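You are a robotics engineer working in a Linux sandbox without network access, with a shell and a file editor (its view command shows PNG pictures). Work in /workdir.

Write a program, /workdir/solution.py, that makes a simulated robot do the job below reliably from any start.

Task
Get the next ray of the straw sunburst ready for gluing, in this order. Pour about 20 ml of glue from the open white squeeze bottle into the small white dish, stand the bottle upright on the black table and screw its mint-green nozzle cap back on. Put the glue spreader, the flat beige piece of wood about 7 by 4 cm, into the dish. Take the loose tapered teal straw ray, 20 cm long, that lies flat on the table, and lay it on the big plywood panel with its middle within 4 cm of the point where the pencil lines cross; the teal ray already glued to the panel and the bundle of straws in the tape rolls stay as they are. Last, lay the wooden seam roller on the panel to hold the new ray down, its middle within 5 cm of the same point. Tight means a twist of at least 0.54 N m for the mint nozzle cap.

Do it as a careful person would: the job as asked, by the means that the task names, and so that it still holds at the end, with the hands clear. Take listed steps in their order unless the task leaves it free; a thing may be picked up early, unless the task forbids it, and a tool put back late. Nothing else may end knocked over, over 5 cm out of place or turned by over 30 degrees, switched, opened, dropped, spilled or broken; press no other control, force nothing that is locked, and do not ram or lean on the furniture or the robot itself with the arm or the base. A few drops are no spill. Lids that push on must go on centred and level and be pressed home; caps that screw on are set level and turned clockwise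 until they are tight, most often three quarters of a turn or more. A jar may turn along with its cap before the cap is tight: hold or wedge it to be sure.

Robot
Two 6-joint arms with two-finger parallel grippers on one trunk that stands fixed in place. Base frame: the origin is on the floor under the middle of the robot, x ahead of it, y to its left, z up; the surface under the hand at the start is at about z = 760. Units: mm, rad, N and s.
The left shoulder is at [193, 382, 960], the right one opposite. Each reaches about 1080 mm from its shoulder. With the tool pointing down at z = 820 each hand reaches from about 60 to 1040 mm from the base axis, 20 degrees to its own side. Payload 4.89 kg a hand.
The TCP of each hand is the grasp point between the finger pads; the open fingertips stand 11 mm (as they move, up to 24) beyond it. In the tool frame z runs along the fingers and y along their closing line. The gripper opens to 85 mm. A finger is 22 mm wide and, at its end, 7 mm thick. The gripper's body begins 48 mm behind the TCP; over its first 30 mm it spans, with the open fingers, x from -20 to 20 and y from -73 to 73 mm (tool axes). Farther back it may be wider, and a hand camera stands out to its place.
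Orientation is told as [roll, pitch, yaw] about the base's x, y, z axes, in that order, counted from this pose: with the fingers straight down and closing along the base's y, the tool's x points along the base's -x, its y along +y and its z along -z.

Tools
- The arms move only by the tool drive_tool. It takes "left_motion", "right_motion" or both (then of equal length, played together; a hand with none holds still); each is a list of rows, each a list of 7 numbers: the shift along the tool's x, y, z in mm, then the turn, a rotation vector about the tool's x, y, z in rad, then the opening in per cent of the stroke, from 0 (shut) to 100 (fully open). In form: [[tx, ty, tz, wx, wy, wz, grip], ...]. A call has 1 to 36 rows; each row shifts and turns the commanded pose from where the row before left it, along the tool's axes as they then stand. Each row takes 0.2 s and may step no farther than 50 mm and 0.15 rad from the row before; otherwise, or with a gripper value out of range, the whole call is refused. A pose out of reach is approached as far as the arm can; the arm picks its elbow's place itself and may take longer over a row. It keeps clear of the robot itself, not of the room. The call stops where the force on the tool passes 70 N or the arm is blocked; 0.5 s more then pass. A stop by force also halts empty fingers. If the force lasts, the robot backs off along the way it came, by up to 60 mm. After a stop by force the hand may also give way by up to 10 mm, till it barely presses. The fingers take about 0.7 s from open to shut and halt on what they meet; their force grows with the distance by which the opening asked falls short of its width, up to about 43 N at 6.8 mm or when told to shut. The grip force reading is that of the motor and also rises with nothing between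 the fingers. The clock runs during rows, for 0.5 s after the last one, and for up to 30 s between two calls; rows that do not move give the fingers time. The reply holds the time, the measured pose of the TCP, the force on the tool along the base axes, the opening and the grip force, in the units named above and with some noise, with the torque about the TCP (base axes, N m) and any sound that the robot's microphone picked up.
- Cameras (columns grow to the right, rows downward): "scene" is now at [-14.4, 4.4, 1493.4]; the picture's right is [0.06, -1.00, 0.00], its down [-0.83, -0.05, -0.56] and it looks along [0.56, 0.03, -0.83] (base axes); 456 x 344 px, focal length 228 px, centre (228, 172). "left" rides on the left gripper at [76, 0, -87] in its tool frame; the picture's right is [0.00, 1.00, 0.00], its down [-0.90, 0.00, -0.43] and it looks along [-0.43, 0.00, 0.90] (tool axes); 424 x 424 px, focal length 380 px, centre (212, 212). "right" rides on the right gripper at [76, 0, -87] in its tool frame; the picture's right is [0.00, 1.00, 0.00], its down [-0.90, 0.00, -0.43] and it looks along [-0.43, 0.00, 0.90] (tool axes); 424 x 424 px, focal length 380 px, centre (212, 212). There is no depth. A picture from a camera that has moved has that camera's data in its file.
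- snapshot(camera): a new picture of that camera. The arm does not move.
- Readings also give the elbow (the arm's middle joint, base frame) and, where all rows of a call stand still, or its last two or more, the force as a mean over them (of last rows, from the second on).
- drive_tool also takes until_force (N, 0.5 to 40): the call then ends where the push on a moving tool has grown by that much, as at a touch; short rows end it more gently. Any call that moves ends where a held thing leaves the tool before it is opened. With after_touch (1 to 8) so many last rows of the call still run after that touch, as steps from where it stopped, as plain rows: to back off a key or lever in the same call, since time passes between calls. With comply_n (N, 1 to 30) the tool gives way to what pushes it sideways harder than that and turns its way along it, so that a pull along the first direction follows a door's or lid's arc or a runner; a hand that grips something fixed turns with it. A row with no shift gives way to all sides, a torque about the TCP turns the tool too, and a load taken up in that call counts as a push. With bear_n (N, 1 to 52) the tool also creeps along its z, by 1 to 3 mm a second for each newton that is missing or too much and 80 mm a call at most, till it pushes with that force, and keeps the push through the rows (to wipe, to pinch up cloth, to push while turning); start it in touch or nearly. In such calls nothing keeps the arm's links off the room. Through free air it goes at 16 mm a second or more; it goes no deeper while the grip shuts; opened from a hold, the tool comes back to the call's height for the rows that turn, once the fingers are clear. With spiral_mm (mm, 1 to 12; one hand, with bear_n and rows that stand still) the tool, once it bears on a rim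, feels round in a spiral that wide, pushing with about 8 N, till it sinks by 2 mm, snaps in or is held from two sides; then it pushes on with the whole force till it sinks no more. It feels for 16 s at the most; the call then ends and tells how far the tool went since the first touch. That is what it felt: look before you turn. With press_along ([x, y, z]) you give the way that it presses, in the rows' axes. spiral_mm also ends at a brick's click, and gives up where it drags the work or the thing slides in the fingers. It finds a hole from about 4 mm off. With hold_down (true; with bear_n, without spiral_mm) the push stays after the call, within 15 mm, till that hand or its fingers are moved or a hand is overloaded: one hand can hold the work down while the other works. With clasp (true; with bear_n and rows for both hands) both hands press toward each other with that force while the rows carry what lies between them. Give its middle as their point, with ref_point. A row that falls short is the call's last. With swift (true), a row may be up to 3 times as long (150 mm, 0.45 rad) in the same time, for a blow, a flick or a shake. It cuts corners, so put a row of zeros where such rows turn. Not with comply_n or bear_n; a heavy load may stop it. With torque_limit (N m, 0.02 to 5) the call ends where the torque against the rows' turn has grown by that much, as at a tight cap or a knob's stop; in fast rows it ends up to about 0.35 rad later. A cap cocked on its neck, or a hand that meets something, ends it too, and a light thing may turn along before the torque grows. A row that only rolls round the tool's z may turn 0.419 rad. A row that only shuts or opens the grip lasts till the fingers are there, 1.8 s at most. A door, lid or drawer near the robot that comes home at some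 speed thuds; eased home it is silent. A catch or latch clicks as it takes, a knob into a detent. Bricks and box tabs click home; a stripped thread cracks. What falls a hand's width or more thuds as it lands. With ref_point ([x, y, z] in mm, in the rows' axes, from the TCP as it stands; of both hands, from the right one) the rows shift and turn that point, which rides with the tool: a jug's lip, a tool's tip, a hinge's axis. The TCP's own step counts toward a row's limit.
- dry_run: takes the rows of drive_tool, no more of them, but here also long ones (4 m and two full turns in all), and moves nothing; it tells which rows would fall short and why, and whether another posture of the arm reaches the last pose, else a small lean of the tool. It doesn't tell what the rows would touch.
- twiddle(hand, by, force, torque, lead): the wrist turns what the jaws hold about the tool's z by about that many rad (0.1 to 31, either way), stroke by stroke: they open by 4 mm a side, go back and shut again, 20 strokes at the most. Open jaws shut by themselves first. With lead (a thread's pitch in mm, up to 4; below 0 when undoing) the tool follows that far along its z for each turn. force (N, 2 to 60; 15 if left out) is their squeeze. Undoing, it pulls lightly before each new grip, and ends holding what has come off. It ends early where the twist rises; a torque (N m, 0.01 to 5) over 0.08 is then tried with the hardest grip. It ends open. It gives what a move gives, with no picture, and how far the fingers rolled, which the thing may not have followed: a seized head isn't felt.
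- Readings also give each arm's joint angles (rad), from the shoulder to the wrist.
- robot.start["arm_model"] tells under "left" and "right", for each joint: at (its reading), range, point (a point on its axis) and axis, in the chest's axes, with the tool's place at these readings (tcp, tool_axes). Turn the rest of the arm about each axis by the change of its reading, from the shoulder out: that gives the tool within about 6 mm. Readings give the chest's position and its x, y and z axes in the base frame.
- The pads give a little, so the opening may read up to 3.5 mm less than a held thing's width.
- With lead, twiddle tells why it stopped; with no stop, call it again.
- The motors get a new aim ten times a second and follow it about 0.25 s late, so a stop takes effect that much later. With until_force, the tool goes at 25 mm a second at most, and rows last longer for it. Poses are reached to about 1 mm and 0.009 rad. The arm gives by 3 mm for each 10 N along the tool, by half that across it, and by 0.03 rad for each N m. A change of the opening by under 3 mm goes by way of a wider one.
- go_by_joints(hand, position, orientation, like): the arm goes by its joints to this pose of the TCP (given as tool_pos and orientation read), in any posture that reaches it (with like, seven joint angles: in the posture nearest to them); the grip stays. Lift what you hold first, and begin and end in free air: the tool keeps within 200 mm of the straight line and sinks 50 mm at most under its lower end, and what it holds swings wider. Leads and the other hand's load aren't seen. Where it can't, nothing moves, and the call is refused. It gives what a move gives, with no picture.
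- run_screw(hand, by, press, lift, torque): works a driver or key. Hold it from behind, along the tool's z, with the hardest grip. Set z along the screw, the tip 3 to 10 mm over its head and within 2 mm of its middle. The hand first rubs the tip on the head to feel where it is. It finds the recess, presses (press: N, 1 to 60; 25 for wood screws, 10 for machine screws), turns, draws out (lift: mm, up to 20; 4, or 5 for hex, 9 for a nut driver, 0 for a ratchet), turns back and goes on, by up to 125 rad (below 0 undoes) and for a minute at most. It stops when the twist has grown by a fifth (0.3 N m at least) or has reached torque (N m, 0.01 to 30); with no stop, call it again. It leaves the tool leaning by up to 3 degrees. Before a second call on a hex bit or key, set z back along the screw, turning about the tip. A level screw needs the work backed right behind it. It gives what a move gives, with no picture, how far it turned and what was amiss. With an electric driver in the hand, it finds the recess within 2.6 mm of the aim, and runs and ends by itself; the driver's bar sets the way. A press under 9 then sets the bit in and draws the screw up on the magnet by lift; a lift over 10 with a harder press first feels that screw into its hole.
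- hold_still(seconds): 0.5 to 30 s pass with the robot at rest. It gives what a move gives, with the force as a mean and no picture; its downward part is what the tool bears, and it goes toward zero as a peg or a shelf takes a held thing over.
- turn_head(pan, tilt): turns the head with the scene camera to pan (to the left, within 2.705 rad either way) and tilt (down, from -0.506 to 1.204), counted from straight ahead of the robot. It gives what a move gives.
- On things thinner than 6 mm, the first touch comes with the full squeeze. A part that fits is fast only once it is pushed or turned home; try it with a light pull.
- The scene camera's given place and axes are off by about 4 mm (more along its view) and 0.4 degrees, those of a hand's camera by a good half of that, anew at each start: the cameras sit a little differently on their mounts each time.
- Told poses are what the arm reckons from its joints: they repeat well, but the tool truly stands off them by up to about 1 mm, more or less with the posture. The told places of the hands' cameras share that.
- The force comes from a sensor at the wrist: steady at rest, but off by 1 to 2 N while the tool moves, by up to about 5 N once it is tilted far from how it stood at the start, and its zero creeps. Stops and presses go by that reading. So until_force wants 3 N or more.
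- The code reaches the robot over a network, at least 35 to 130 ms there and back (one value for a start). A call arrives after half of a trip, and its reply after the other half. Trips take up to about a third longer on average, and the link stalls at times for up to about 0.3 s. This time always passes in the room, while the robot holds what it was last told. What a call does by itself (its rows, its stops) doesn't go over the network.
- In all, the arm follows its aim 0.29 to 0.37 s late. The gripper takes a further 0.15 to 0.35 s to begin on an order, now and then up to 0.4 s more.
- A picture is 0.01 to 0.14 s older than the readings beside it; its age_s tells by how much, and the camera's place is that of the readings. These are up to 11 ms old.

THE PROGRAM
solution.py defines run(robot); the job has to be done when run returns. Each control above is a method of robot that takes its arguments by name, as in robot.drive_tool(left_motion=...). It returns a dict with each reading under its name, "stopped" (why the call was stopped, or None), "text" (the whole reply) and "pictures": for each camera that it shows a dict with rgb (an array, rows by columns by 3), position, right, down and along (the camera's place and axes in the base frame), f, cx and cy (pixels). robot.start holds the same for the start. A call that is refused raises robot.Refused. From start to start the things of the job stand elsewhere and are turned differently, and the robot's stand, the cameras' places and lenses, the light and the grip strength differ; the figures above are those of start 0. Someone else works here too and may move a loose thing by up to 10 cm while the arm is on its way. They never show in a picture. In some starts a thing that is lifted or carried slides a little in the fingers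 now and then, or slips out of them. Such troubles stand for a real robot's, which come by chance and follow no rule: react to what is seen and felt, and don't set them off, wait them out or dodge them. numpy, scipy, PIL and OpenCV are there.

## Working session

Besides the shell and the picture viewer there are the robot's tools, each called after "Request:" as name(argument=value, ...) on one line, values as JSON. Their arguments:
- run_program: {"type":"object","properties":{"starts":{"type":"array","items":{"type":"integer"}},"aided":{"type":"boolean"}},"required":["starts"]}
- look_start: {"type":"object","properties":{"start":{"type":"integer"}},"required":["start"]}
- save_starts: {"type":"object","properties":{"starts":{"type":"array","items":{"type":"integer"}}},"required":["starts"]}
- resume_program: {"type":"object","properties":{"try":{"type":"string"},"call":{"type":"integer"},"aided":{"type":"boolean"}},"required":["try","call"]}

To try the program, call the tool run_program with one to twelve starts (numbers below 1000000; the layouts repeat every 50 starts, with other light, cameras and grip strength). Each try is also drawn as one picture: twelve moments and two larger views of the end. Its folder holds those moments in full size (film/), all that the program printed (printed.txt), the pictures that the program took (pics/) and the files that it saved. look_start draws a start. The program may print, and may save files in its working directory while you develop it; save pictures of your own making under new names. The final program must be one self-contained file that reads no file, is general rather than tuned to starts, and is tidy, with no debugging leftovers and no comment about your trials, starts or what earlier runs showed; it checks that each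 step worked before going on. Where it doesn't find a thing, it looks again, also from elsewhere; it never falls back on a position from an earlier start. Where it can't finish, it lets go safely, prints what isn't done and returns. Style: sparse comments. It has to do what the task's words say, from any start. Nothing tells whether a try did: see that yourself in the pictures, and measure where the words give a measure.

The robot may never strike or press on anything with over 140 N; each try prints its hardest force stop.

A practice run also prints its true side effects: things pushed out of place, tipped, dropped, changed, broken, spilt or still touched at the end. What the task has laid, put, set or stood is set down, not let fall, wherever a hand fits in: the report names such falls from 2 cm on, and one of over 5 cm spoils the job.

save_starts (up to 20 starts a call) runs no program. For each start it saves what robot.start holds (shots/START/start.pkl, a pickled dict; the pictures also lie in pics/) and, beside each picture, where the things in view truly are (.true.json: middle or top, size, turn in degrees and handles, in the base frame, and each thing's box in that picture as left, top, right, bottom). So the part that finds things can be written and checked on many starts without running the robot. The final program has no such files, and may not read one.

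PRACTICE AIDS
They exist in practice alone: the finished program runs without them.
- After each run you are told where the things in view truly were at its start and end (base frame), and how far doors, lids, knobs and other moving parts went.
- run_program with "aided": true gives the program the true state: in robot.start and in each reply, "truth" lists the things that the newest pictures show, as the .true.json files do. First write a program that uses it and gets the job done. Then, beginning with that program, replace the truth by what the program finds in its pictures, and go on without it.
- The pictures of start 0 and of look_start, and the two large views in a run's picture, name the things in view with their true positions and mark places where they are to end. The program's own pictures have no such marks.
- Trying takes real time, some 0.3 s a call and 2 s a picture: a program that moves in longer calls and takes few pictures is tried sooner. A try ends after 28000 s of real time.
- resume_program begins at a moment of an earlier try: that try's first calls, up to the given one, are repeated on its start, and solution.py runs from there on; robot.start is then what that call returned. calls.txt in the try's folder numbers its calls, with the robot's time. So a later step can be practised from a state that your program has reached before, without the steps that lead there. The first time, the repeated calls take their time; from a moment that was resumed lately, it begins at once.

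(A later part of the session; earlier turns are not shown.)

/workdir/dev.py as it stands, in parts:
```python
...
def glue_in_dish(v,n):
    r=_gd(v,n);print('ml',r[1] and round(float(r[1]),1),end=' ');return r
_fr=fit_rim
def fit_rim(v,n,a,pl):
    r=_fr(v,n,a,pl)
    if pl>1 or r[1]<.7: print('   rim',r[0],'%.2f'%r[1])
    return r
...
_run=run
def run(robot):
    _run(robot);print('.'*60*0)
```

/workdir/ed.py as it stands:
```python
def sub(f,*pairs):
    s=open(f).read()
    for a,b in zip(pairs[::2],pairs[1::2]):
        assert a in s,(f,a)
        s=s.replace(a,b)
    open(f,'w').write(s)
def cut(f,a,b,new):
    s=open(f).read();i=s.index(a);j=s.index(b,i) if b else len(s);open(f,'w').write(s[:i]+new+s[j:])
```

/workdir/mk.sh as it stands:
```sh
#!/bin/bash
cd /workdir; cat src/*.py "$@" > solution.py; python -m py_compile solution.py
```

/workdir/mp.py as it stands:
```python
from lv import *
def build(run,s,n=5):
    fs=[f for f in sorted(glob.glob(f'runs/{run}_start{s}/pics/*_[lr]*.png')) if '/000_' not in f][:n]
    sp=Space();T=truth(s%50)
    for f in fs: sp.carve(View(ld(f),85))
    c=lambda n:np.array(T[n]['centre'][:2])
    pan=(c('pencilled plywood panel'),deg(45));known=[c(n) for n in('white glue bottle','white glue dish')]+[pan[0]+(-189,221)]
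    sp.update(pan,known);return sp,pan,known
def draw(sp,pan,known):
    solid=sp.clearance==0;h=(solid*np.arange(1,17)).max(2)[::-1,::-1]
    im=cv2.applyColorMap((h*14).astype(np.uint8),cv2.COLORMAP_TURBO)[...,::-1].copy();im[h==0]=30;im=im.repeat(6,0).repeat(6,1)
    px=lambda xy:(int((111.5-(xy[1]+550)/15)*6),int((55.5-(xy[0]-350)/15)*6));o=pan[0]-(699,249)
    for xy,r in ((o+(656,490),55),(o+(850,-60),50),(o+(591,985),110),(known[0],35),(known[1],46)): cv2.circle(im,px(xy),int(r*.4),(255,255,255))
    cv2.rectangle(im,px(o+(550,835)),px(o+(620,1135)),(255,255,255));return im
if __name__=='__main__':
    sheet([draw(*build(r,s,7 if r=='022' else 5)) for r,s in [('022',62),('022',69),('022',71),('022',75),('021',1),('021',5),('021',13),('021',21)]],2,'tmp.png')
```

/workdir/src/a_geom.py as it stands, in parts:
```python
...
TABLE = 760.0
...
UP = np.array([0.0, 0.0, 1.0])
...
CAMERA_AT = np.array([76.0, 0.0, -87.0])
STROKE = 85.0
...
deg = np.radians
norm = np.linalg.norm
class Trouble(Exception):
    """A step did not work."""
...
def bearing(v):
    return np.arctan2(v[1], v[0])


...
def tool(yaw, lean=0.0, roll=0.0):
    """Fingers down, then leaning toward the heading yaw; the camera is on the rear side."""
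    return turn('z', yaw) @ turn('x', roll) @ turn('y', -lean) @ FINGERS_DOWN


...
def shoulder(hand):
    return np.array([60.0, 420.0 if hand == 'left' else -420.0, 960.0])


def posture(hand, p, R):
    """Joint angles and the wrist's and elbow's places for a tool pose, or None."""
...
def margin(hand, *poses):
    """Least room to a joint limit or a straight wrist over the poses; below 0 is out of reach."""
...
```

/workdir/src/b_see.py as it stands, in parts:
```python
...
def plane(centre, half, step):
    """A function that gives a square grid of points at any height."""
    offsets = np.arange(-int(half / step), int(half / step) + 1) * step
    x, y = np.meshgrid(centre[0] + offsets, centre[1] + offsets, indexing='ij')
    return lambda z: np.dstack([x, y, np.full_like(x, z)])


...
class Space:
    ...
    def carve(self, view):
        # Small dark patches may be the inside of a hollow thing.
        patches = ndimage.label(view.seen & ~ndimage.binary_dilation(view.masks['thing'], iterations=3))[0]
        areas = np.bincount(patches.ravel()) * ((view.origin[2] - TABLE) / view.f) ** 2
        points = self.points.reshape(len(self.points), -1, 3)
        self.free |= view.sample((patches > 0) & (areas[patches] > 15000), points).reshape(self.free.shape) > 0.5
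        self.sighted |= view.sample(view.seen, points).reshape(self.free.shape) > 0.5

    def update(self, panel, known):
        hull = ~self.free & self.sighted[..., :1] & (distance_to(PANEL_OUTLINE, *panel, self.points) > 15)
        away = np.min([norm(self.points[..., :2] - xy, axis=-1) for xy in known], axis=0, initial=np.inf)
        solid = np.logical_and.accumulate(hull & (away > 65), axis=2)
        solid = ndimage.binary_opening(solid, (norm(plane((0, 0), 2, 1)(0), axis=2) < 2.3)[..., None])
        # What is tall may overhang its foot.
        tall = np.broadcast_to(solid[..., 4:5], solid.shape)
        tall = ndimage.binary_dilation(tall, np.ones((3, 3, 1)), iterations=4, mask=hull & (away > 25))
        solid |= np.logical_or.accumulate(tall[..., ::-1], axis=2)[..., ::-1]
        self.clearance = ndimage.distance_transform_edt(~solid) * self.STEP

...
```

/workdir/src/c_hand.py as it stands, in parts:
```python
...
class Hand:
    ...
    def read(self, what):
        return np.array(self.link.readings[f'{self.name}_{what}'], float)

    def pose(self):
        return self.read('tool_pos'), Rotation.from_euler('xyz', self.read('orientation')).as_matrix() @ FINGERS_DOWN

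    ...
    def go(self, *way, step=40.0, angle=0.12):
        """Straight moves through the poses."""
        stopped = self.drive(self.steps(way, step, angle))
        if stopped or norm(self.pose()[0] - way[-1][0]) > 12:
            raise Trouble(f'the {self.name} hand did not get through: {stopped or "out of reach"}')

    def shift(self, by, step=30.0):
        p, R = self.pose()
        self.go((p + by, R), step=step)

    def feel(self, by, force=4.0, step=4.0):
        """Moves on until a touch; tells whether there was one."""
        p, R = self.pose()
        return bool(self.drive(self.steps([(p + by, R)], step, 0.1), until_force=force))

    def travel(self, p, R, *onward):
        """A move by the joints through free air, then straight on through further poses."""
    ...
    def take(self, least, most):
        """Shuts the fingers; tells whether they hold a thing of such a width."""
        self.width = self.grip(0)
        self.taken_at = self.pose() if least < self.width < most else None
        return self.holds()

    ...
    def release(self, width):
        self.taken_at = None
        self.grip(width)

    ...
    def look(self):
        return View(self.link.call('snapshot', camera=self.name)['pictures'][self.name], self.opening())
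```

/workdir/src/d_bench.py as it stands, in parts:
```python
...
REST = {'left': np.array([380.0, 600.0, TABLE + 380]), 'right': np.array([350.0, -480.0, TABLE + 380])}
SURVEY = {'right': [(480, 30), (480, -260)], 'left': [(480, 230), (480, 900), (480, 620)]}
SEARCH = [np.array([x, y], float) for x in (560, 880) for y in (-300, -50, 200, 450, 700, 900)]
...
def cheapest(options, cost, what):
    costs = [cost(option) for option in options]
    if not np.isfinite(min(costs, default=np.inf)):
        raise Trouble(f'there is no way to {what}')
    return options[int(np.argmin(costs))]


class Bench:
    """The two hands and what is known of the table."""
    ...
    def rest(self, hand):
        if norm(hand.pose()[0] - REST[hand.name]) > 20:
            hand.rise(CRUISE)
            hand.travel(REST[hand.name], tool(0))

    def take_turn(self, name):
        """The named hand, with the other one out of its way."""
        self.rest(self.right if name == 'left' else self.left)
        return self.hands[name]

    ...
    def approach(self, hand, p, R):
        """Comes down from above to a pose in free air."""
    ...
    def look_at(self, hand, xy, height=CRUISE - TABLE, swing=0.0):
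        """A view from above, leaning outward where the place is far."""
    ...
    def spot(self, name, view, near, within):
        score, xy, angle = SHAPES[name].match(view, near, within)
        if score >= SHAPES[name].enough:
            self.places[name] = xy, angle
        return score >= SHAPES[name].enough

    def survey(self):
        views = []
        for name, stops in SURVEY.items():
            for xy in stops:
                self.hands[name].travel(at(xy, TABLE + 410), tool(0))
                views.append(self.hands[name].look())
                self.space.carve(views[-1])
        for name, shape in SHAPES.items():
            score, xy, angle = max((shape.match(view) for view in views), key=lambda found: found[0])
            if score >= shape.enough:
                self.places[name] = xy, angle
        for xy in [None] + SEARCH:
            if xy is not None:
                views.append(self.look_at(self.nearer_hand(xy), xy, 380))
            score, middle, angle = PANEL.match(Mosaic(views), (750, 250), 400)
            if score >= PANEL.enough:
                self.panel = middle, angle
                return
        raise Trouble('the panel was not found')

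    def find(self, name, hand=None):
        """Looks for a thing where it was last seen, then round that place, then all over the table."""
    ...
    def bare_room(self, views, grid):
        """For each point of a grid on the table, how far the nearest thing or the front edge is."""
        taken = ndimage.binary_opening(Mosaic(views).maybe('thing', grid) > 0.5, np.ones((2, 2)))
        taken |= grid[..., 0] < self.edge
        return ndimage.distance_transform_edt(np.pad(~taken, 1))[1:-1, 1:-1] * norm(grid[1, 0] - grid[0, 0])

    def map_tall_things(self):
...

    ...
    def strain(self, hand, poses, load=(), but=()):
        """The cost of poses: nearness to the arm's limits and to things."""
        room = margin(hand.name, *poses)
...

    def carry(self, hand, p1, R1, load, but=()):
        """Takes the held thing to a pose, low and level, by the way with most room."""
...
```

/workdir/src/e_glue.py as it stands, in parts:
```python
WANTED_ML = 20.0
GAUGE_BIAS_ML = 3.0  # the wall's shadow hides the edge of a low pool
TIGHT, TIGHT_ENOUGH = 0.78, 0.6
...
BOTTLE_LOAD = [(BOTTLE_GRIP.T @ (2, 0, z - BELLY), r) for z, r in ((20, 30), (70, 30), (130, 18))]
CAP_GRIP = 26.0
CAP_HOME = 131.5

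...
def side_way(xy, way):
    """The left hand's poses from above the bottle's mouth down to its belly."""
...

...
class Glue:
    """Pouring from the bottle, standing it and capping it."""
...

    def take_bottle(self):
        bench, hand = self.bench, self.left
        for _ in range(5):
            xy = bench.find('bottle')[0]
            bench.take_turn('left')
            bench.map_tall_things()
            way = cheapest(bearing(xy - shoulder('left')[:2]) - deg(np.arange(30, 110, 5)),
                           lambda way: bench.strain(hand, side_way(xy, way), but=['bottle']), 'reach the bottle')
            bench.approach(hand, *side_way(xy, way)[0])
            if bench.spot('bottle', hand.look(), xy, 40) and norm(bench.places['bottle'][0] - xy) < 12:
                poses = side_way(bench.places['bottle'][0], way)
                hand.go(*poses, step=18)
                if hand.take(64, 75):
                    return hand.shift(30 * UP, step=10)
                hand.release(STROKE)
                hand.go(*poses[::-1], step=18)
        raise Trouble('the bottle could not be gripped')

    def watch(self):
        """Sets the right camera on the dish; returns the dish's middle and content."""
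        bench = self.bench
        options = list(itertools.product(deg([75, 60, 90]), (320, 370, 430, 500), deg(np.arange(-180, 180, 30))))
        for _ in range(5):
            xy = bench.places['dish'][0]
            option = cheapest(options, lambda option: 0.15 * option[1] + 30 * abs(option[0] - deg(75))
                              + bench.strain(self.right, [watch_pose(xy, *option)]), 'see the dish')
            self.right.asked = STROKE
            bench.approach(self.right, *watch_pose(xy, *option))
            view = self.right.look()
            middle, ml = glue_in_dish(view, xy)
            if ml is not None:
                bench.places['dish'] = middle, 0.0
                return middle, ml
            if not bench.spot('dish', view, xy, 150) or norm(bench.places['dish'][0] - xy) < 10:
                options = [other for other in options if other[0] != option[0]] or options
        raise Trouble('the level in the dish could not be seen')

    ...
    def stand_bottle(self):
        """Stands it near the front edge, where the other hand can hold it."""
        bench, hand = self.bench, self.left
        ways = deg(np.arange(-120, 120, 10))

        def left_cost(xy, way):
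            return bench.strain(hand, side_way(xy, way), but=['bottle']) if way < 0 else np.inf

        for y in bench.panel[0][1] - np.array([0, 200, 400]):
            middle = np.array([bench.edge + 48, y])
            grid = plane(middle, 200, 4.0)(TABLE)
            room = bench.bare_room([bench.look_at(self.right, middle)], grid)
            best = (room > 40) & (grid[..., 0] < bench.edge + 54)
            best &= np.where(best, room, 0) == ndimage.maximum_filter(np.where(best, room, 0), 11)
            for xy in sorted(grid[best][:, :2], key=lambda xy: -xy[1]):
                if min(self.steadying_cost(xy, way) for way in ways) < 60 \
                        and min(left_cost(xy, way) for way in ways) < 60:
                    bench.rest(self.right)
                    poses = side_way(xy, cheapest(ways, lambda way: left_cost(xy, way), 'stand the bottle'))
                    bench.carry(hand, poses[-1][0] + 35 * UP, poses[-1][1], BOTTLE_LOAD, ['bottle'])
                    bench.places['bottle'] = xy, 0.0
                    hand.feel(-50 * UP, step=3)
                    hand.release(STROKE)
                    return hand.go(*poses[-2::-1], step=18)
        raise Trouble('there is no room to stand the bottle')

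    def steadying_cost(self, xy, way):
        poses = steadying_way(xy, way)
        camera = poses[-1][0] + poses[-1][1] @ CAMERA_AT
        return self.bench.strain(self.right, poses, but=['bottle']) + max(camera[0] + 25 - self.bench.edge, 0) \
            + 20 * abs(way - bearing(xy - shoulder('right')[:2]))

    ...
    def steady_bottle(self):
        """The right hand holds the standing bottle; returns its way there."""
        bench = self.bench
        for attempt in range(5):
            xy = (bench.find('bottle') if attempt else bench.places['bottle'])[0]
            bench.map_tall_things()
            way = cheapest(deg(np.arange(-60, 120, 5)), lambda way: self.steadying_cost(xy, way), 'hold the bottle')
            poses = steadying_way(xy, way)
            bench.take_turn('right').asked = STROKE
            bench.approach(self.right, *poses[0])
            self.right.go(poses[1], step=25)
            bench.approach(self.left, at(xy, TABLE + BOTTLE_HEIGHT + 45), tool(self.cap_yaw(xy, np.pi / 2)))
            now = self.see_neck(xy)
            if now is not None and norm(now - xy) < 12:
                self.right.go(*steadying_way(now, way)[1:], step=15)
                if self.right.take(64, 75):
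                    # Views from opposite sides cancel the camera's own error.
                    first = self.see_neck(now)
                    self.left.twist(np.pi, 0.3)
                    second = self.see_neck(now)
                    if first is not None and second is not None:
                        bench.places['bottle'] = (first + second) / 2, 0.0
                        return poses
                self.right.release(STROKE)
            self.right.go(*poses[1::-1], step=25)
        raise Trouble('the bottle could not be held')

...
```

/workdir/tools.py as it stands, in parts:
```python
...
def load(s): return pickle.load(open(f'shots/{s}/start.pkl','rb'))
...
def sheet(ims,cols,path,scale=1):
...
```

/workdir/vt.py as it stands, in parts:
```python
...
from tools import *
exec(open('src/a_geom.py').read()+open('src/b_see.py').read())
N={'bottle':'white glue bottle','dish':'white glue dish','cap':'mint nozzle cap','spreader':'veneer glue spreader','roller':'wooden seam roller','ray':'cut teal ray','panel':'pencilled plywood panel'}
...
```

View /workdir/tmp.png

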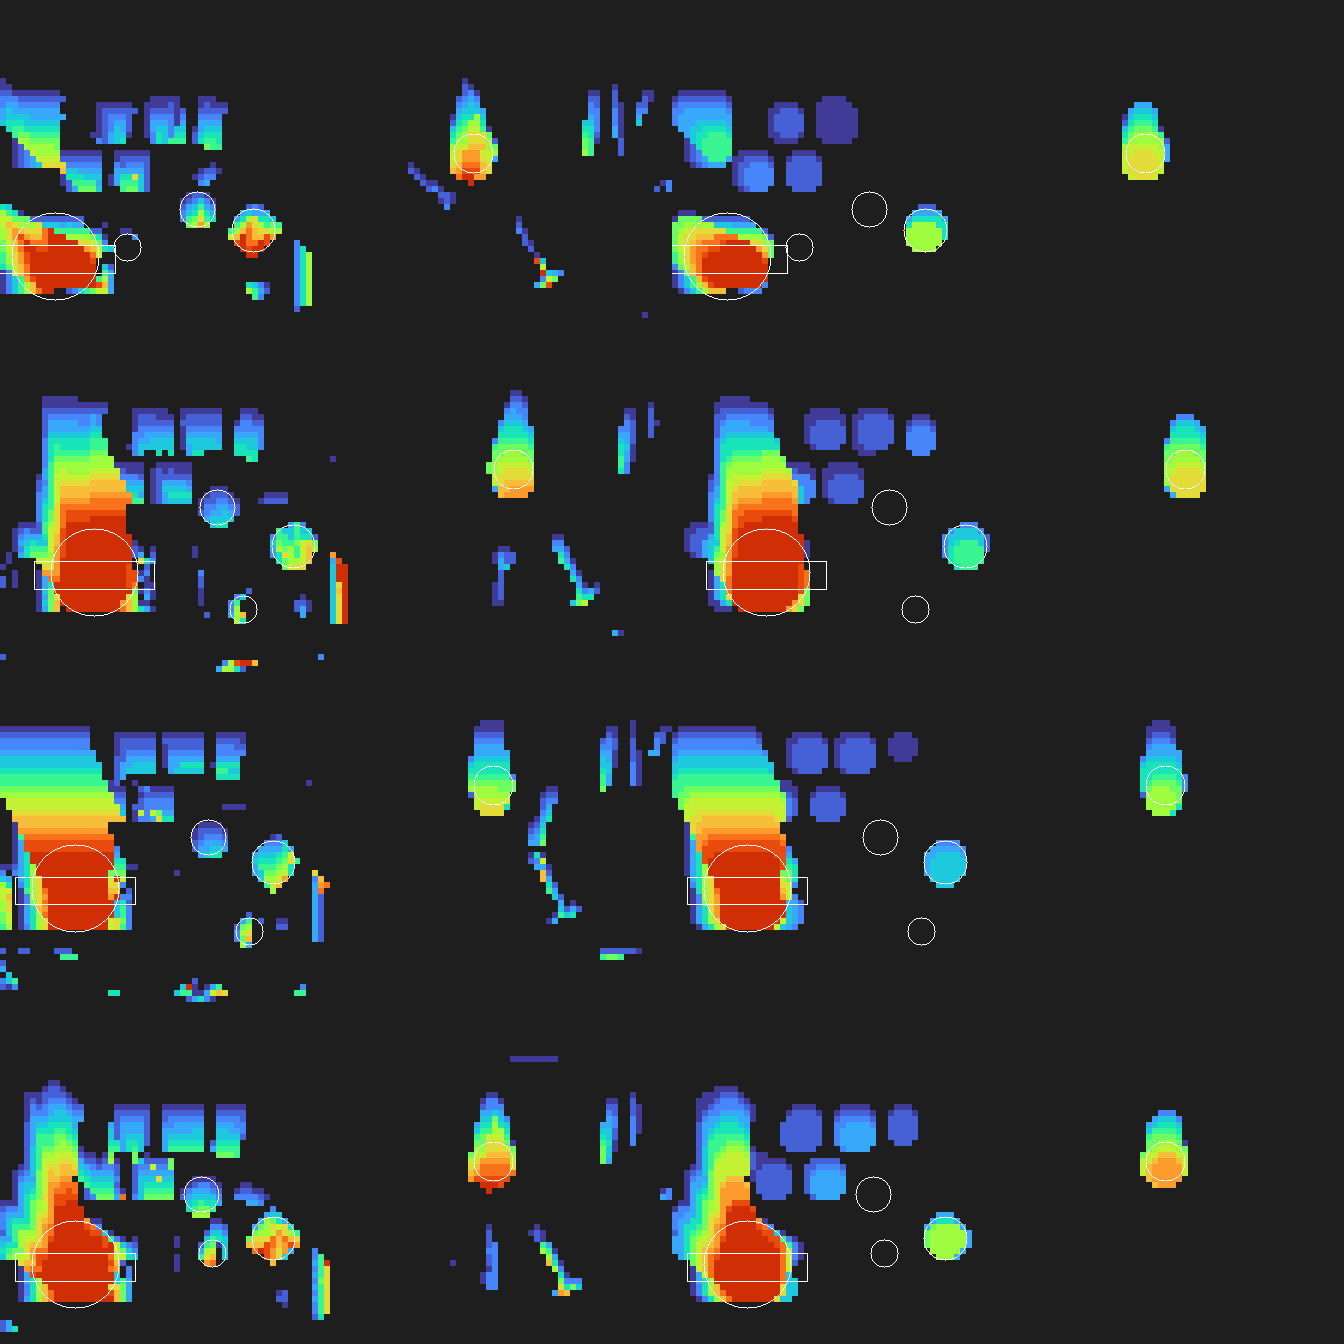

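```bash
cd /workdir; python3 - <<'E'
from ed import *
f='src/b_see.py'
cut(f,"        tall = np.broadcast_to","        solid |= np.logical_or",'''        tall = np.broadcast_to(solid[..., 6:7], solid.shape)
        tall = ndimage.binary_dilation(tall, np.ones((3, 3, 1)), iterations=4, mask=hull & self.sighted & (away > 25))
''')
f='src/d_bench.py'
sub(f,"SURVEY = {'right': [(480, 30), (480, -260)], 'left': [(480, 230), (480, 900), (480, 620)]}",
"""SURVEY = [('right', 480, 30, 410, 0), ('right', 480, -260, 410, 0), ('left', 480, 230, 410, 0),
          ('left', 480, 900, 410, 0), ('left', 480, 620, 410, 0)]
LOW_VIEW = np.array([420.0, 440.0, TABLE + 230]), tool(0, deg(25))""")
sub(f,"""SURVEY = [('right', 480, 30, 410, 0), ('right', 480, -260, 410, 0), ('left', 480, 230, 410, 0),
          ('left', 480, 900, 410, 0), ('left', 480, 620, 410, 0)]""","SURVEY = {'right': [(480, 30), (480, -260)], 'left': [(480, 230), (480, 900), (480, 620)]}")
sub(f,"""                self.space.carve(views[-1])
        for name, shape""","""                self.space.carve(views[-1])
        self.left.travel(*LOW_VIEW)
        self.space.carve(self.left.look())
        for name, shape""")
f='src/e_glue.py'
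cut(f,"    def take_bottle(self):","    def watch(self):",'''    def side_ways(self, xy, side):
        """Headings for the left hand's side grip; its last joint cannot pass from one side to the other."""
        return list(bearing(xy - shoulder('left')[:2]) - side * deg(np.arange(30, 110, 5)))

    def take_bottle(self):
        """Takes it in the pouring grip; where there is no room for that, moves it to a free place first."""
        bench, hand = self.bench, self.left
        for _ in range(6):
            xy = bench.find('bottle')[0]
            bench.take_turn('left')
            bench.map_tall_things()
            pouring = self.side_ways(xy, 1)
            way = cheapest(pouring + self.side_ways(xy, -1), lambda way: 40 * (way not in pouring)
                           + bench.strain(hand, side_way(xy, way), but=['bottle']), 'reach the bottle')
            bench.approach(hand, *side_way(xy, way)[0])
            if bench.spot('bottle', hand.look(), xy, 40) and norm(bench.places['bottle'][0] - xy) < 14:
                poses = side_way((bench.places['bottle'][0] + xy) / 2, way)
                hand.go(*poses, step=18)
                if not hand.take(64, 75):
                    hand.release(STROKE)
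                    hand.go(*poses[::-1], step=18)
                    continue
                hand.shift(30 * UP, step=10)
                if way in pouring:
                    return
                self.stand_bottle()
        raise Trouble('the bottle could not be gripped')

''')
cut(f,"        ways = deg(np.arange(-120, 120, 10))","    def steadying_cost",'''        side = np.sign(hand.read('joint angles')[6])

        def left_cost(xy, way):
            return bench.strain(hand, side_way(xy, way), but=['bottle'])

        for y in bench.panel[0][1] - np.array([0, 200, 400]):
            middle = np.array([bench.edge + 48, y])
            grid = plane(middle, 200, 4.0)(TABLE)
            room = bench.bare_room([bench.look_at(self.right, middle)], grid)
            best = (room > 40) & (grid[..., 0] < bench.edge + 54)
            best &= np.where(best, room, 0) == ndimage.maximum_filter(np.where(best, room, 0), 11)
            for xy in sorted(grid[best][:, :2], key=lambda xy: -xy[1]):
                ways = self.side_ways(xy, side)
                if min(self.steadying_cost(xy, way) for way in STEADYING_WAYS) < 60 \\
                        and min(left_cost(xy, way) for way in ways) < 60:
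                    bench.rest(self.right)
                    return self.set_bottle(xy, cheapest(ways, lambda way: left_cost(xy, way), 'stand the bottle'))
        raise Trouble('there is no room to stand the bottle')

    def set_bottle(self, xy, way):
        hand, poses = self.left, side_way(xy, way)
        p, R = poses[-1]
        self.bench.carry(hand, p + 35 * UP, R, BOTTLE_LOAD, ['bottle'])
        if not hand.feel(-50 * UP, step=3) or hand.pose()[0][2] > p[2] + 6.5:
            raise Trouble('the bottle did not come down on the bare table')
        self.bench.places['bottle'] = xy, 0.0
        hand.release(STROKE)
        hand.go(*poses[-2::-1], step=18)

''')
sub(f,"cheapest(deg(np.arange(-60, 120, 5)), lambda way: self.steadying_cost(xy, way), 'hold the bottle')","cheapest(STEADYING_WAYS, lambda way: self.steadying_cost(xy, way), 'hold the bottle')",
 "CAP_GRIP = 26.0\n","STEADYING_WAYS = deg(np.arange(-60, 120, 5))\nCAP_GRIP = 26.0\n")
E
./mk.sh; cat > mp3.py <<'E'
from mp import *
print('low',posture('left',*LOW_VIEW)[0],margin('left',LOW_VIEW),LOW_VIEW[0]+LOW_VIEW[1]@CAMERA_AT)
class Rb:
    start=load(0);Refused=Exception
ims=[]
for r,s in [('022',62),('022',69),('022',71),('022',75),('021',1),('021',5)]:
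    sp,pan,known=build(r,s,7 if r=='022' else 5);ims.append(draw(sp,pan,known))
    b=Bench(Rb);b.space=sp;b.panel=pan;b.places=dict(zip(('bottle','dish','cap'),[(k,0) for k in known]));g=Glue(b);xy=known[0]
    for side in (1,-1): print(s,side,' '.join('%d:%.0f'%(np.degrees(w),b.strain(b.left,side_way(xy,w),but=['bottle'])) for w in g.side_ways(xy,side)))
sheet(ims,2,'tmp.png')
E
python3 mp3.py
```

```text
low [-0.62 -0.6   2.53  2.29  1.32 -0.58] 0.33478120860909977 [ 314.35  440.   1036.73]
62 1 7:182 2:219 -2:270 -7:341 -12:431 -17:531 -22:637 -27:740 -32:803 -37:864 -42:942 -47:1045 -52:1115 -57:1180 -62:1225 -67:1245
62 -1 67:153 72:252 77:329 82:365 87:354 92:353 97:329 102:302 107:255 112:236 117:193 122:133 127:75 132:28 137:30 142:37
69 1 -17:inf -22:inf -27:26 -32:18 -37:11 -42:5 -47:0 -52:0 -57:0 -62:6 -67:66 -72:147 -77:244 -82:314 -87:378 -92:381
69 -1 42:28 47:22 52:17 57:12 62:8 67:3 72:10 77:39 82:65 87:106 92:200 97:321 102:441 107:511 112:595 117:698
71 1 -24:inf -29:26 -34:20 -39:14 -44:6 -49:0 -54:0 -59:0 -64:0 -69:0 -74:0 -79:15 -84:33 -89:47 -94:42 -99:42
71 -1 35:51 40:44 45:40 50:45 55:51 60:58 65:65 70:70 75:70 80:71 85:78 90:86 95:88 100:87 105:86 110:94
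75 1 -20:29 -25:24 -30:19 -35:12 -40:5 -45:0 -50:0 -55:0 -60:0 -65:0 -70:0 -75:0 -80:0 -85:0 -90:0 -95:1
75 -1 39:42 44:38 49:32 54:28 59:24 64:24 69:30 74:38 79:51 84:64 89:73 94:78 99:78 104:74 109:72 114:71
1 1 -8:25 -13:21 -18:16 -23:10 -28:2 -33:0 -38:0 -43:0 -48:0 -53:0 -58:0 -63:0 -68:19 -73:67 -78:100 -83:116
1 -1 51:43 56:41 61:60 66:94 71:141 76:188 81:259 86:376 91:500 96:636 101:761 106:812 111:899 116:990 121:1084 126:1147
5 1 -11:28 -16:19 -21:9 -26:1 -31:1 -36:0 -41:0 -46:0 -51:23 -56:60 -61:107 -66:169 -71:257 -76:337 -81:428 -86:481
5 -1 48:491 53:576 58:670 63:763 68:844 73:939 78:992 83:1061 88:1135 93:1196 98:1245 103:1244 108:1195 113:1120 118:1043 123:969
```

View /workdir/tmp.png

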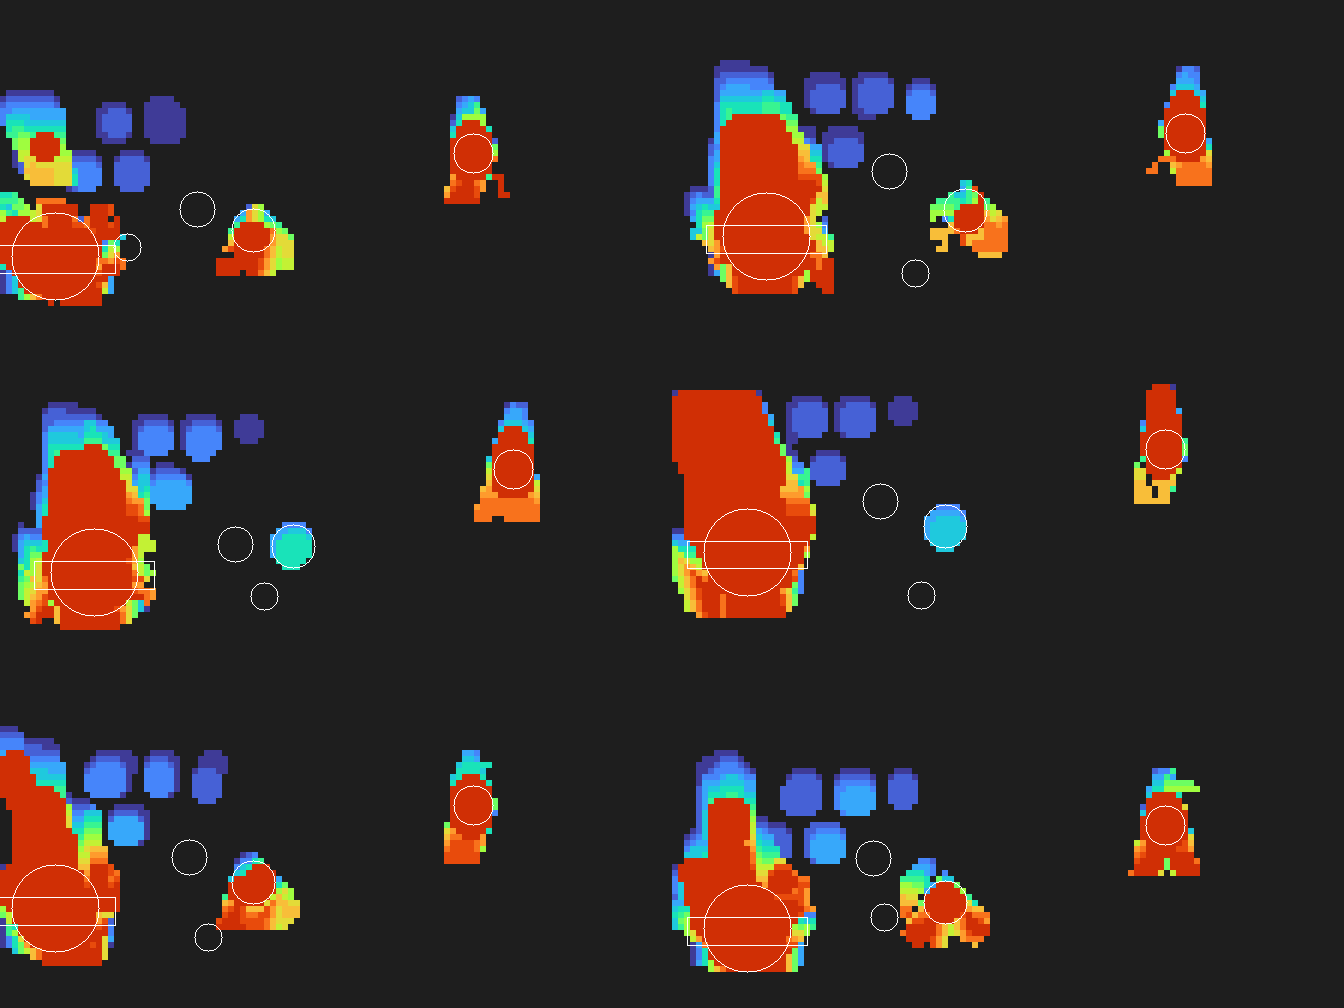

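```bash
cd /workdir; sed -i 's/^GAUGE_BIAS_ML = 3.0/GAUGE_BIAS_ML = 2.0/' src/e_glue.py; python3 - <<'E'
from ed import *
sub('dev.py',"if pl>1 or r[1]<.7:","if pl>1 or r[1]<.5:","print('ml',r[1] and round(float(r[1]),1),end=' ')","print(r[1] and round(float(r[1]),1),end=' ')",
"_run(robot);print('.'*60*0)","""import io,sys
    out=io.StringIO()
    try:
        with contextlib.redirect_stdout(out): _run(robot)
    finally:
        open('log.txt','w').write(out.getvalue())
        print('\\n'.join(l[:170] for l in out.getvalue().splitlines() if any(k in l for k in ('Trouble','done','left the','force on'))))""")
E
./mk.sh dev.py; python3 -c "import solution"
```

```text
(no output)
```

Request:
run_program(starts=[112,119,63,55], aided=true)

```text
start 112: the program ran to its end; ended at 131 s after 51 calls; force stops 0; side effects: none; picture: runs/023_start112/film.png
truly, at the start (base frame, mm): white glue bottle middle [565.0, 805.0, 833.0], turned 20.0 degrees; white glue dish middle [659.0, 629.0, 774.0], turned 98.0 degrees; black work table top [710.0, 250.0, 760.0], turned 90.0 degrees; veneer glue spreader middle [765.0, 610.0, 762.0], turned 129.0 degrees; cut teal ray middle [550.0, -80.0, 760.0], its own corners [[650.0, -84.0, 760.0], [450.0, -71.0, 760.0], [450.0, -80.0, 760.0], [650.0, -85.0, 760.0]], 100% lying open; pencilled plywood panel middle [649.0, 249.0, 765.0], turned 135.0 degrees; wooden seam roller middle [730.0, 59.0, 773.0], turned 135.0 degrees; veneer slip middle [534.0, 34.0, 760.0], turned 92.0 degrees; masking tape roll middle [800.0, -60.0, 886.0], turned 70.0 degrees; seam roller wheel middle [688.0, 8.0, 775.0], turned to -1.4 degrees (shut 0.0, open 360.0); long teal straw middle [827.0, -50.0, 884.0],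 its own corners [[773.0, -42.0, 760.0], [894.0, -67.0, 1001.0], [894.0, -59.0, 1001.0], [773.0, -34.0, 761.0]], 82% lying open; masking tape roll middle [801.0, -58.0, 850.0], turned -30.0 degrees; long teal straw middle [825.0, -82.0, 889.0], its own corners [[764.0, -70.0, 761.0], [899.0, -109.0, 1008.0], [902.0, -101.0, 1008.0], [767.0, -62.0, 760.0]], 91% lying open; long teal straw middle [834.0, -63.0, 892.0], its own corners [[764.0, -51.0, 760.0], [922.0, -87.0, 1011.0], [924.0, -79.0, 1011.0], [766.0, -43.0, 760.0]], 93% lying open; long teal straw middle [841.0, -75.0, 896.0], its own corners [[763.0, -60.0, 760.0], [947.0, -107.0, 1009.0], [950.0, -99.0, 1009.0], [765.0, -52.0, 760.0]], 100% lying open; masking tape roll middle [799.0, -62.0, 814.0], turned -130.0 degrees
truly, at the end (base frame, mm): white glue bottle middle [514.0, 550.0, 833.0], turned 18.0 degrees; white glue dish middle [659.0, 629.0, 774.0], turned 98.0 degrees; black work table top [710.0, 250.0, 760.0], turned 90.0 degrees; veneer glue spreader middle [765.0, 610.0, 762.0], turned 129.0 degrees; cut teal ray middle [550.0, -80.0, 760.0], its own corners [[650.0, -84.0, 760.0], [450.0, -71.0, 760.0], [450.0, -80.0, 760.0], [650.0, -85.0, 760.0]], 100% lying open; pencilled plywood panel middle [649.0, 249.0, 765.0], turned 135.0 degrees; wooden seam roller middle [730.0, 59.0, 773.0], turned 135.0 degrees; masking tape roll middle [608.0, 487.0, 814.0], turned -70.0 degrees; white straightedge middle [622.0, 380.0, 773.0], turned 90.0 degrees; rust straw coaster middle [775.0, 800.0, 765.0], turned 88.0 degrees; sponge middle [890.0, 600.0, 776.0]; press platen middle [535.0, 985.0, 858.0], slid to 0.0 (shut 0.0, open 58.0)
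truly, parts that move: seam roller wheel turns from 0 (shut) to 360 (open) degrees: -1.4 at the start, -1.4 to -1.4 on the way, -1.4 at the end; press hand wheel turns from 0 (shut) to 2088 (open) degrees: 0 at the start, 0 to 0 on the way, 0 at the end; press platen slides from 0 (shut) to 58 (open) mm: 0 at the start, 0 to 0 on the way, 0 at the end
Trouble: the left hand did not get through: out of reach.
Trouble: the left hand did not get through: out of reach.
Trouble: the left hand did not get through: out of reach.
Trouble: the left hand did not get through: out of reach.
Not done: pour the glue and stand the bottle; screw the cap on; put the spreader in the dish; lay the ray; lay the roller on the ray.

start 119: the program ran to its end; ended at 463 s after 250 calls; force stops 0; side effects: none; picture: runs/023_start119/film.png
truly, at the start (base frame, mm): white glue bottle middle [498.0, 514.0, 833.0], turned -144.0 degrees; white glue dish middle [754.0, 578.0, 774.0], turned 7.0 degrees; black work table top [760.0, 150.0, 760.0], turned 90.0 degrees; veneer glue spreader middle [790.0, 432.0, 762.0], turned 98.0 degrees; cut teal ray middle [600.0, -180.0, 760.0], its own corners [[700.0, -184.0, 760.0], [500.0, -171.0, 760.0], [500.0, -180.0, 760.0], [700.0, -185.0, 760.0]], 100% lying open; pencilled plywood panel middle [699.0, 149.0, 765.0], turned 135.0 degrees; wooden seam roller middle [570.0, -136.0, 773.0], turned -94.0 degrees; red glue brush middle [570.0, 625.0, 764.0], turned 6.0 degrees; masking tape roll middle [656.0, 390.0, 814.0], turned -70.0 degrees; straw sliver middle [654.0, 389.0, 787.0], its own corners [[674.0, 356.0, 760.0], [632.0, 418.0, 817.0], [635.0, 420.0, 817.0], [677.0, 358.0, 760.0]], 100% lying open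; mint nozzle cap middle [510.0, 370.0, 786.0], turned 90.0 degrees; masking tape roll middle [656.0, 389.0, 778.0], turned 160.0 degrees; straw sliver middle [675.0, 396.0, 761.0], its own corners [[687.0, 374.0, 760.0], [669.0, 420.0, 760.0], [664.0, 418.0, 760.0], [681.0, 372.0, 760.0]], 100% lying open; veneer slip middle [584.0, -66.0, 760.0], turned 92.0 degrees; press platen middle [585.0, 885.0, 858.0], slid to 0.0 (shut 0.0, open 58.0); seam roller wheel middle [637.0, -134.0, 775.0], turned to -1.4 degrees (shut 0.0, open 360.0)
truly, at the end (base frame, mm): white glue bottle middle [500.0, 214.0, 833.0], turned -176.0 degrees; white glue dish middle [754.0, 578.0, 774.0], turned 8.0 degrees; black work table top [760.0, 150.0, 760.0], turned 90.0 degrees; veneer glue spreader middle [754.0, 578.0, 776.0], turned 1.0 degrees; cut teal ray middle [697.0, 156.0, 769.0], its own corners [[744.0, 244.0, 769.0], [654.0, 66.0, 769.0], [646.0, 70.0, 769.0], [743.0, 245.0, 769.0]], 100% lying open; pencilled plywood panel middle [699.0, 149.0, 765.0], turned 135.0 degrees; wooden seam roller middle [698.0, 146.0, 783.0], turned -27.0 degrees; mint nozzle cap middle [500.0, 214.0, 919.0], turned -143.0 degrees; seam roller wheel middle [724.0, 208.0, 784.0], turned to -1.1 degrees (shut 0.0, open 360.0); white straightedge middle [672.0, 280.0, 773.0], turned 90.0 degrees; masking tape roll middle [656.0, 390.0, 814.0], turned -70.0 degrees; masking tape roll middle [656.0, 389.0, 778.0], turned 160.0 degrees; masking tape roll middle [850.0, -160.0, 886.0], turned 70.0 degrees; long teal straw middle [877.0, -150.0, 884.0], its own corners [[823.0, -142.0, 760.0], [944.0, -167.0, 1001.0], [944.0, -159.0, 1001.0], [823.0, -134.0, 761.0]], 82% lying open; masking tape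 roll middle [851.0, -158.0, 850.0], turned -30.0 degrees; long teal straw middle [884.0, -163.0, 892.0], its own corners [[814.0, -151.0, 760.0], [972.0, -187.0, 1011.0], [974.0, -179.0, 1011.0], [816.0, -143.0, 760.0]], 93% lying open
truly, parts that move: press platen slides from 0 (shut) to 58 (open) mm: 0 at the start, 0 to 0 on the way, 0 at the end; seam roller wheel turns from 0 (shut) to 360 (open) degrees: -1.4 at the start, -1.8 to -0.8 on the way, -1.1 at the end; press hand wheel turns from 0 (shut) to 2088 (open) degrees: 0 at the start, 0 to 0 on the way, 0 at the end
All done.

start 63: the program ran to its end; ended at 479 s after 260 calls; force stops 0; side effects: none; picture: runs/023_start63/film.png
truly, at the start (base frame, mm): white glue bottle middle [647.0, 616.0, 833.0], turned -111.0 degrees; white glue dish middle [797.0, 645.0, 774.0], turned 60.0 degrees; black work table top [810.0, 250.0, 760.0], turned 90.0 degrees; cut teal ray middle [650.0, -80.0, 760.0], its own corners [[750.0, -84.0, 760.0], [550.0, -71.0, 760.0], [550.0, -80.0, 760.0], [750.0, -85.0, 760.0]], 100% lying open; pencilled plywood panel middle [749.0, 249.0, 765.0], turned 135.0 degrees; wooden seam roller middle [830.0, 59.0, 773.0], turned 135.0 degrees; veneer slip middle [634.0, 34.0, 760.0], turned 92.0 degrees; seam roller wheel middle [788.0, 8.0, 775.0], turned to -1.4 degrees (shut 0.0, open 360.0); mint nozzle cap middle [560.0, 470.0, 786.0], turned 90.0 degrees; small hammer middle [654.0, -205.0, 771.0], turned 28.0 degrees; masking tape roll middle [900.0, -60.0, 886.0], turned 70.0 degrees; masking tape roll middle [901.0, -57.0, 850.0], turned -30.0 degrees; masking tape roll middle [899.0, -62.0, 814.0], turned -130.0 degrees; masking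 tape roll middle [706.0, 490.0, 814.0], turned -70.0 degrees
truly, at the end (base frame, mm): white glue bottle middle [555.0, 308.0, 833.0], turned -175.0 degrees; white glue dish middle [797.0, 645.0, 774.0], turned 60.0 degrees; black work table top [810.0, 250.0, 760.0], turned 90.0 degrees; cut teal ray middle [751.0, 246.0, 769.0], its own corners [[815.0, 323.0, 769.0], [684.0, 172.0, 769.0], [691.0, 166.0, 769.0], [816.0, 323.0, 769.0]], 100% lying open; pencilled plywood panel middle [749.0, 249.0, 765.0], turned 135.0 degrees; wooden seam roller middle [759.0, 239.0, 783.0], turned -41.0 degrees; mint nozzle cap middle [555.0, 308.0, 919.0], turned 1.0 degrees; seam roller wheel middle [798.0, 294.0, 784.0], turned to -1.8 degrees (shut 0.0, open 360.0); white straightedge middle [722.0, 380.0, 773.0], turned 90.0 degrees; masking tape roll middle [706.0, 490.0, 814.0], turned -70.0 degrees; masking tape roll middle [706.0, 489.0, 778.0], turned 160.0 degrees; masking tape roll middle [900.0, -60.0, 886.0], turned 70.0 degrees; long teal straw middle [927.0, -50.0, 884.0], its own corners [[873.0, -42.0, 760.0], [994.0, -67.0, 1001.0], [994.0, -58.0, 1001.0], [873.0, -34.0, 761.0]], 82% lying open; masking tape roll middle [901.0, -57.0, 850.0], turned -30.0 degrees; long teal straw middle [934.0, -62.0, 892.0], its own corners [[864.0, -50.0, 760.0], [1023.0, -87.0, 1011.0], [1024.0, -78.0, 1011.0], [866.0, -42.0, 760.0]], 93% lying open; masking tape roll middle [899.0, -62.0, 814.0], turned -130.0 degrees
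truly, parts that move: seam roller wheel turns from 0 (shut) to 360 (open) degrees: -1.4 at the start, -2.2 to -1.4 on the way, -1.8 at the end; press hand wheel turns from 0 (shut) to 2088 (open) degrees: 0 at the start, 0 to 0 on the way, 0 at the end; press platen slides from 0 (shut) to 58 (open) mm: 0 at the start, 0 to 0 on the way, 0 at the end
All done.

start 55: the program ran to its end; ended at 620 s after 292 calls; force stops 0; side effects: none; picture: runs/023_start55/film.png
truly, at the start (base frame, mm): white glue bottle middle [570.0, 591.0, 833.0], turned 148.0 degrees; white glue dish middle [716.0, 618.0, 774.0], turned 113.0 degrees; black work table top [710.0, 200.0, 760.0], turned 90.0 degrees; veneer glue spreader middle [732.0, 489.0, 762.0], turned -108.0 degrees; cut teal ray middle [550.0, -130.0, 760.0], its own corners [[650.0, -134.0, 760.0], [450.0, -121.0, 760.0], [450.0, -130.0, 760.0], [650.0, -135.0, 760.0]], 100% lying open; pencilled plywood panel middle [649.0, 199.0, 765.0], turned 135.0 degrees; wooden seam roller middle [569.0, -96.0, 773.0], turned 93.0 degrees; mint nozzle cap middle [460.0, 420.0, 786.0], turned 90.0 degrees; masking tape roll middle [606.0, 440.0, 814.0], turned -70.0 degrees; veneer slip middle [534.0, -16.0, 760.0], turned 92.0 degrees; red glue brush middle [520.0, 675.0, 764.0], turned 6.0 degrees; seam roller wheel middle [503.0, -106.0, 775.0], turned to -1.4 degrees (shut 0.0, open 360.0); masking tape roll middle [606.0, 439.0, 778.0], turned 160.0 degrees; straw sliver middle [625.0, 446.0, 761.0], its own corners [[637.0, 424.0, 760.0], [619.0, 470.0, 760.0], [614.0, 468.0, 760.0], [631.0, 422.0, 760.0]], 100% lying open; masking tape roll middle [800.0, -110.0, 886.0], turned 70.0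 degrees; white straightedge middle [622.0, 330.0, 773.0], turned 90.0 degrees
truly, at the end (base frame, mm): white glue bottle middle [450.0, 268.0, 833.0], turned 72.0 degrees; white glue dish middle [716.0, 618.0, 774.0], turned 113.0 degrees; black work table top [710.0, 200.0, 760.0], turned 90.0 degrees; veneer glue spreader middle [715.0, 618.0, 777.0], turned -180.0 degrees; cut teal ray middle [550.0, -130.0, 760.0], its own corners [[650.0, -134.0, 760.0], [450.0, -121.0, 760.0], [450.0, -130.0, 760.0], [650.0, -135.0, 760.0]], 100% lying open; pencilled plywood panel middle [649.0, 199.0, 765.0], turned 135.0 degrees; wooden seam roller middle [569.0, -96.0, 773.0], turned 93.0 degrees; mint nozzle cap middle [450.0, 268.0, 919.0], turned 108.0 degrees; red glue brush middle [520.0, 675.0, 764.0], turned 6.0 degrees; masking tape roll middle [606.0, 440.0, 814.0], turned -70.0 degrees; small hammer middle [554.0, -255.0, 771.0], turned 28.0 degrees
truly, parts that move: seam roller wheel turns from 0 (shut) to 360 (open) degrees: -1.4 at the start, -1.4 to -1.4 on the way, -1.4 at the end; press hand wheel turns from 0 (shut) to 2088 (open) degrees: 0 at the start, 0 to 0 on the way, 0 at the end; press platen slides from 0 (shut) to 58 (open) mm: 0 at the start, 0 to 0 on the way, 0 at the end
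Trouble: the cap did not go down its thread.
Trouble: the right hand cannot reach [ 993. 1002.  880.].
Trouble: the right hand cannot reach [ 994. 1004.  880.].
Trouble: the right hand cannot reach [993. 997. 880.].
Trouble: the right hand cannot reach [ 993. 1004.  880.].
Not done: lay the ray; lay the roller on the ray.
```

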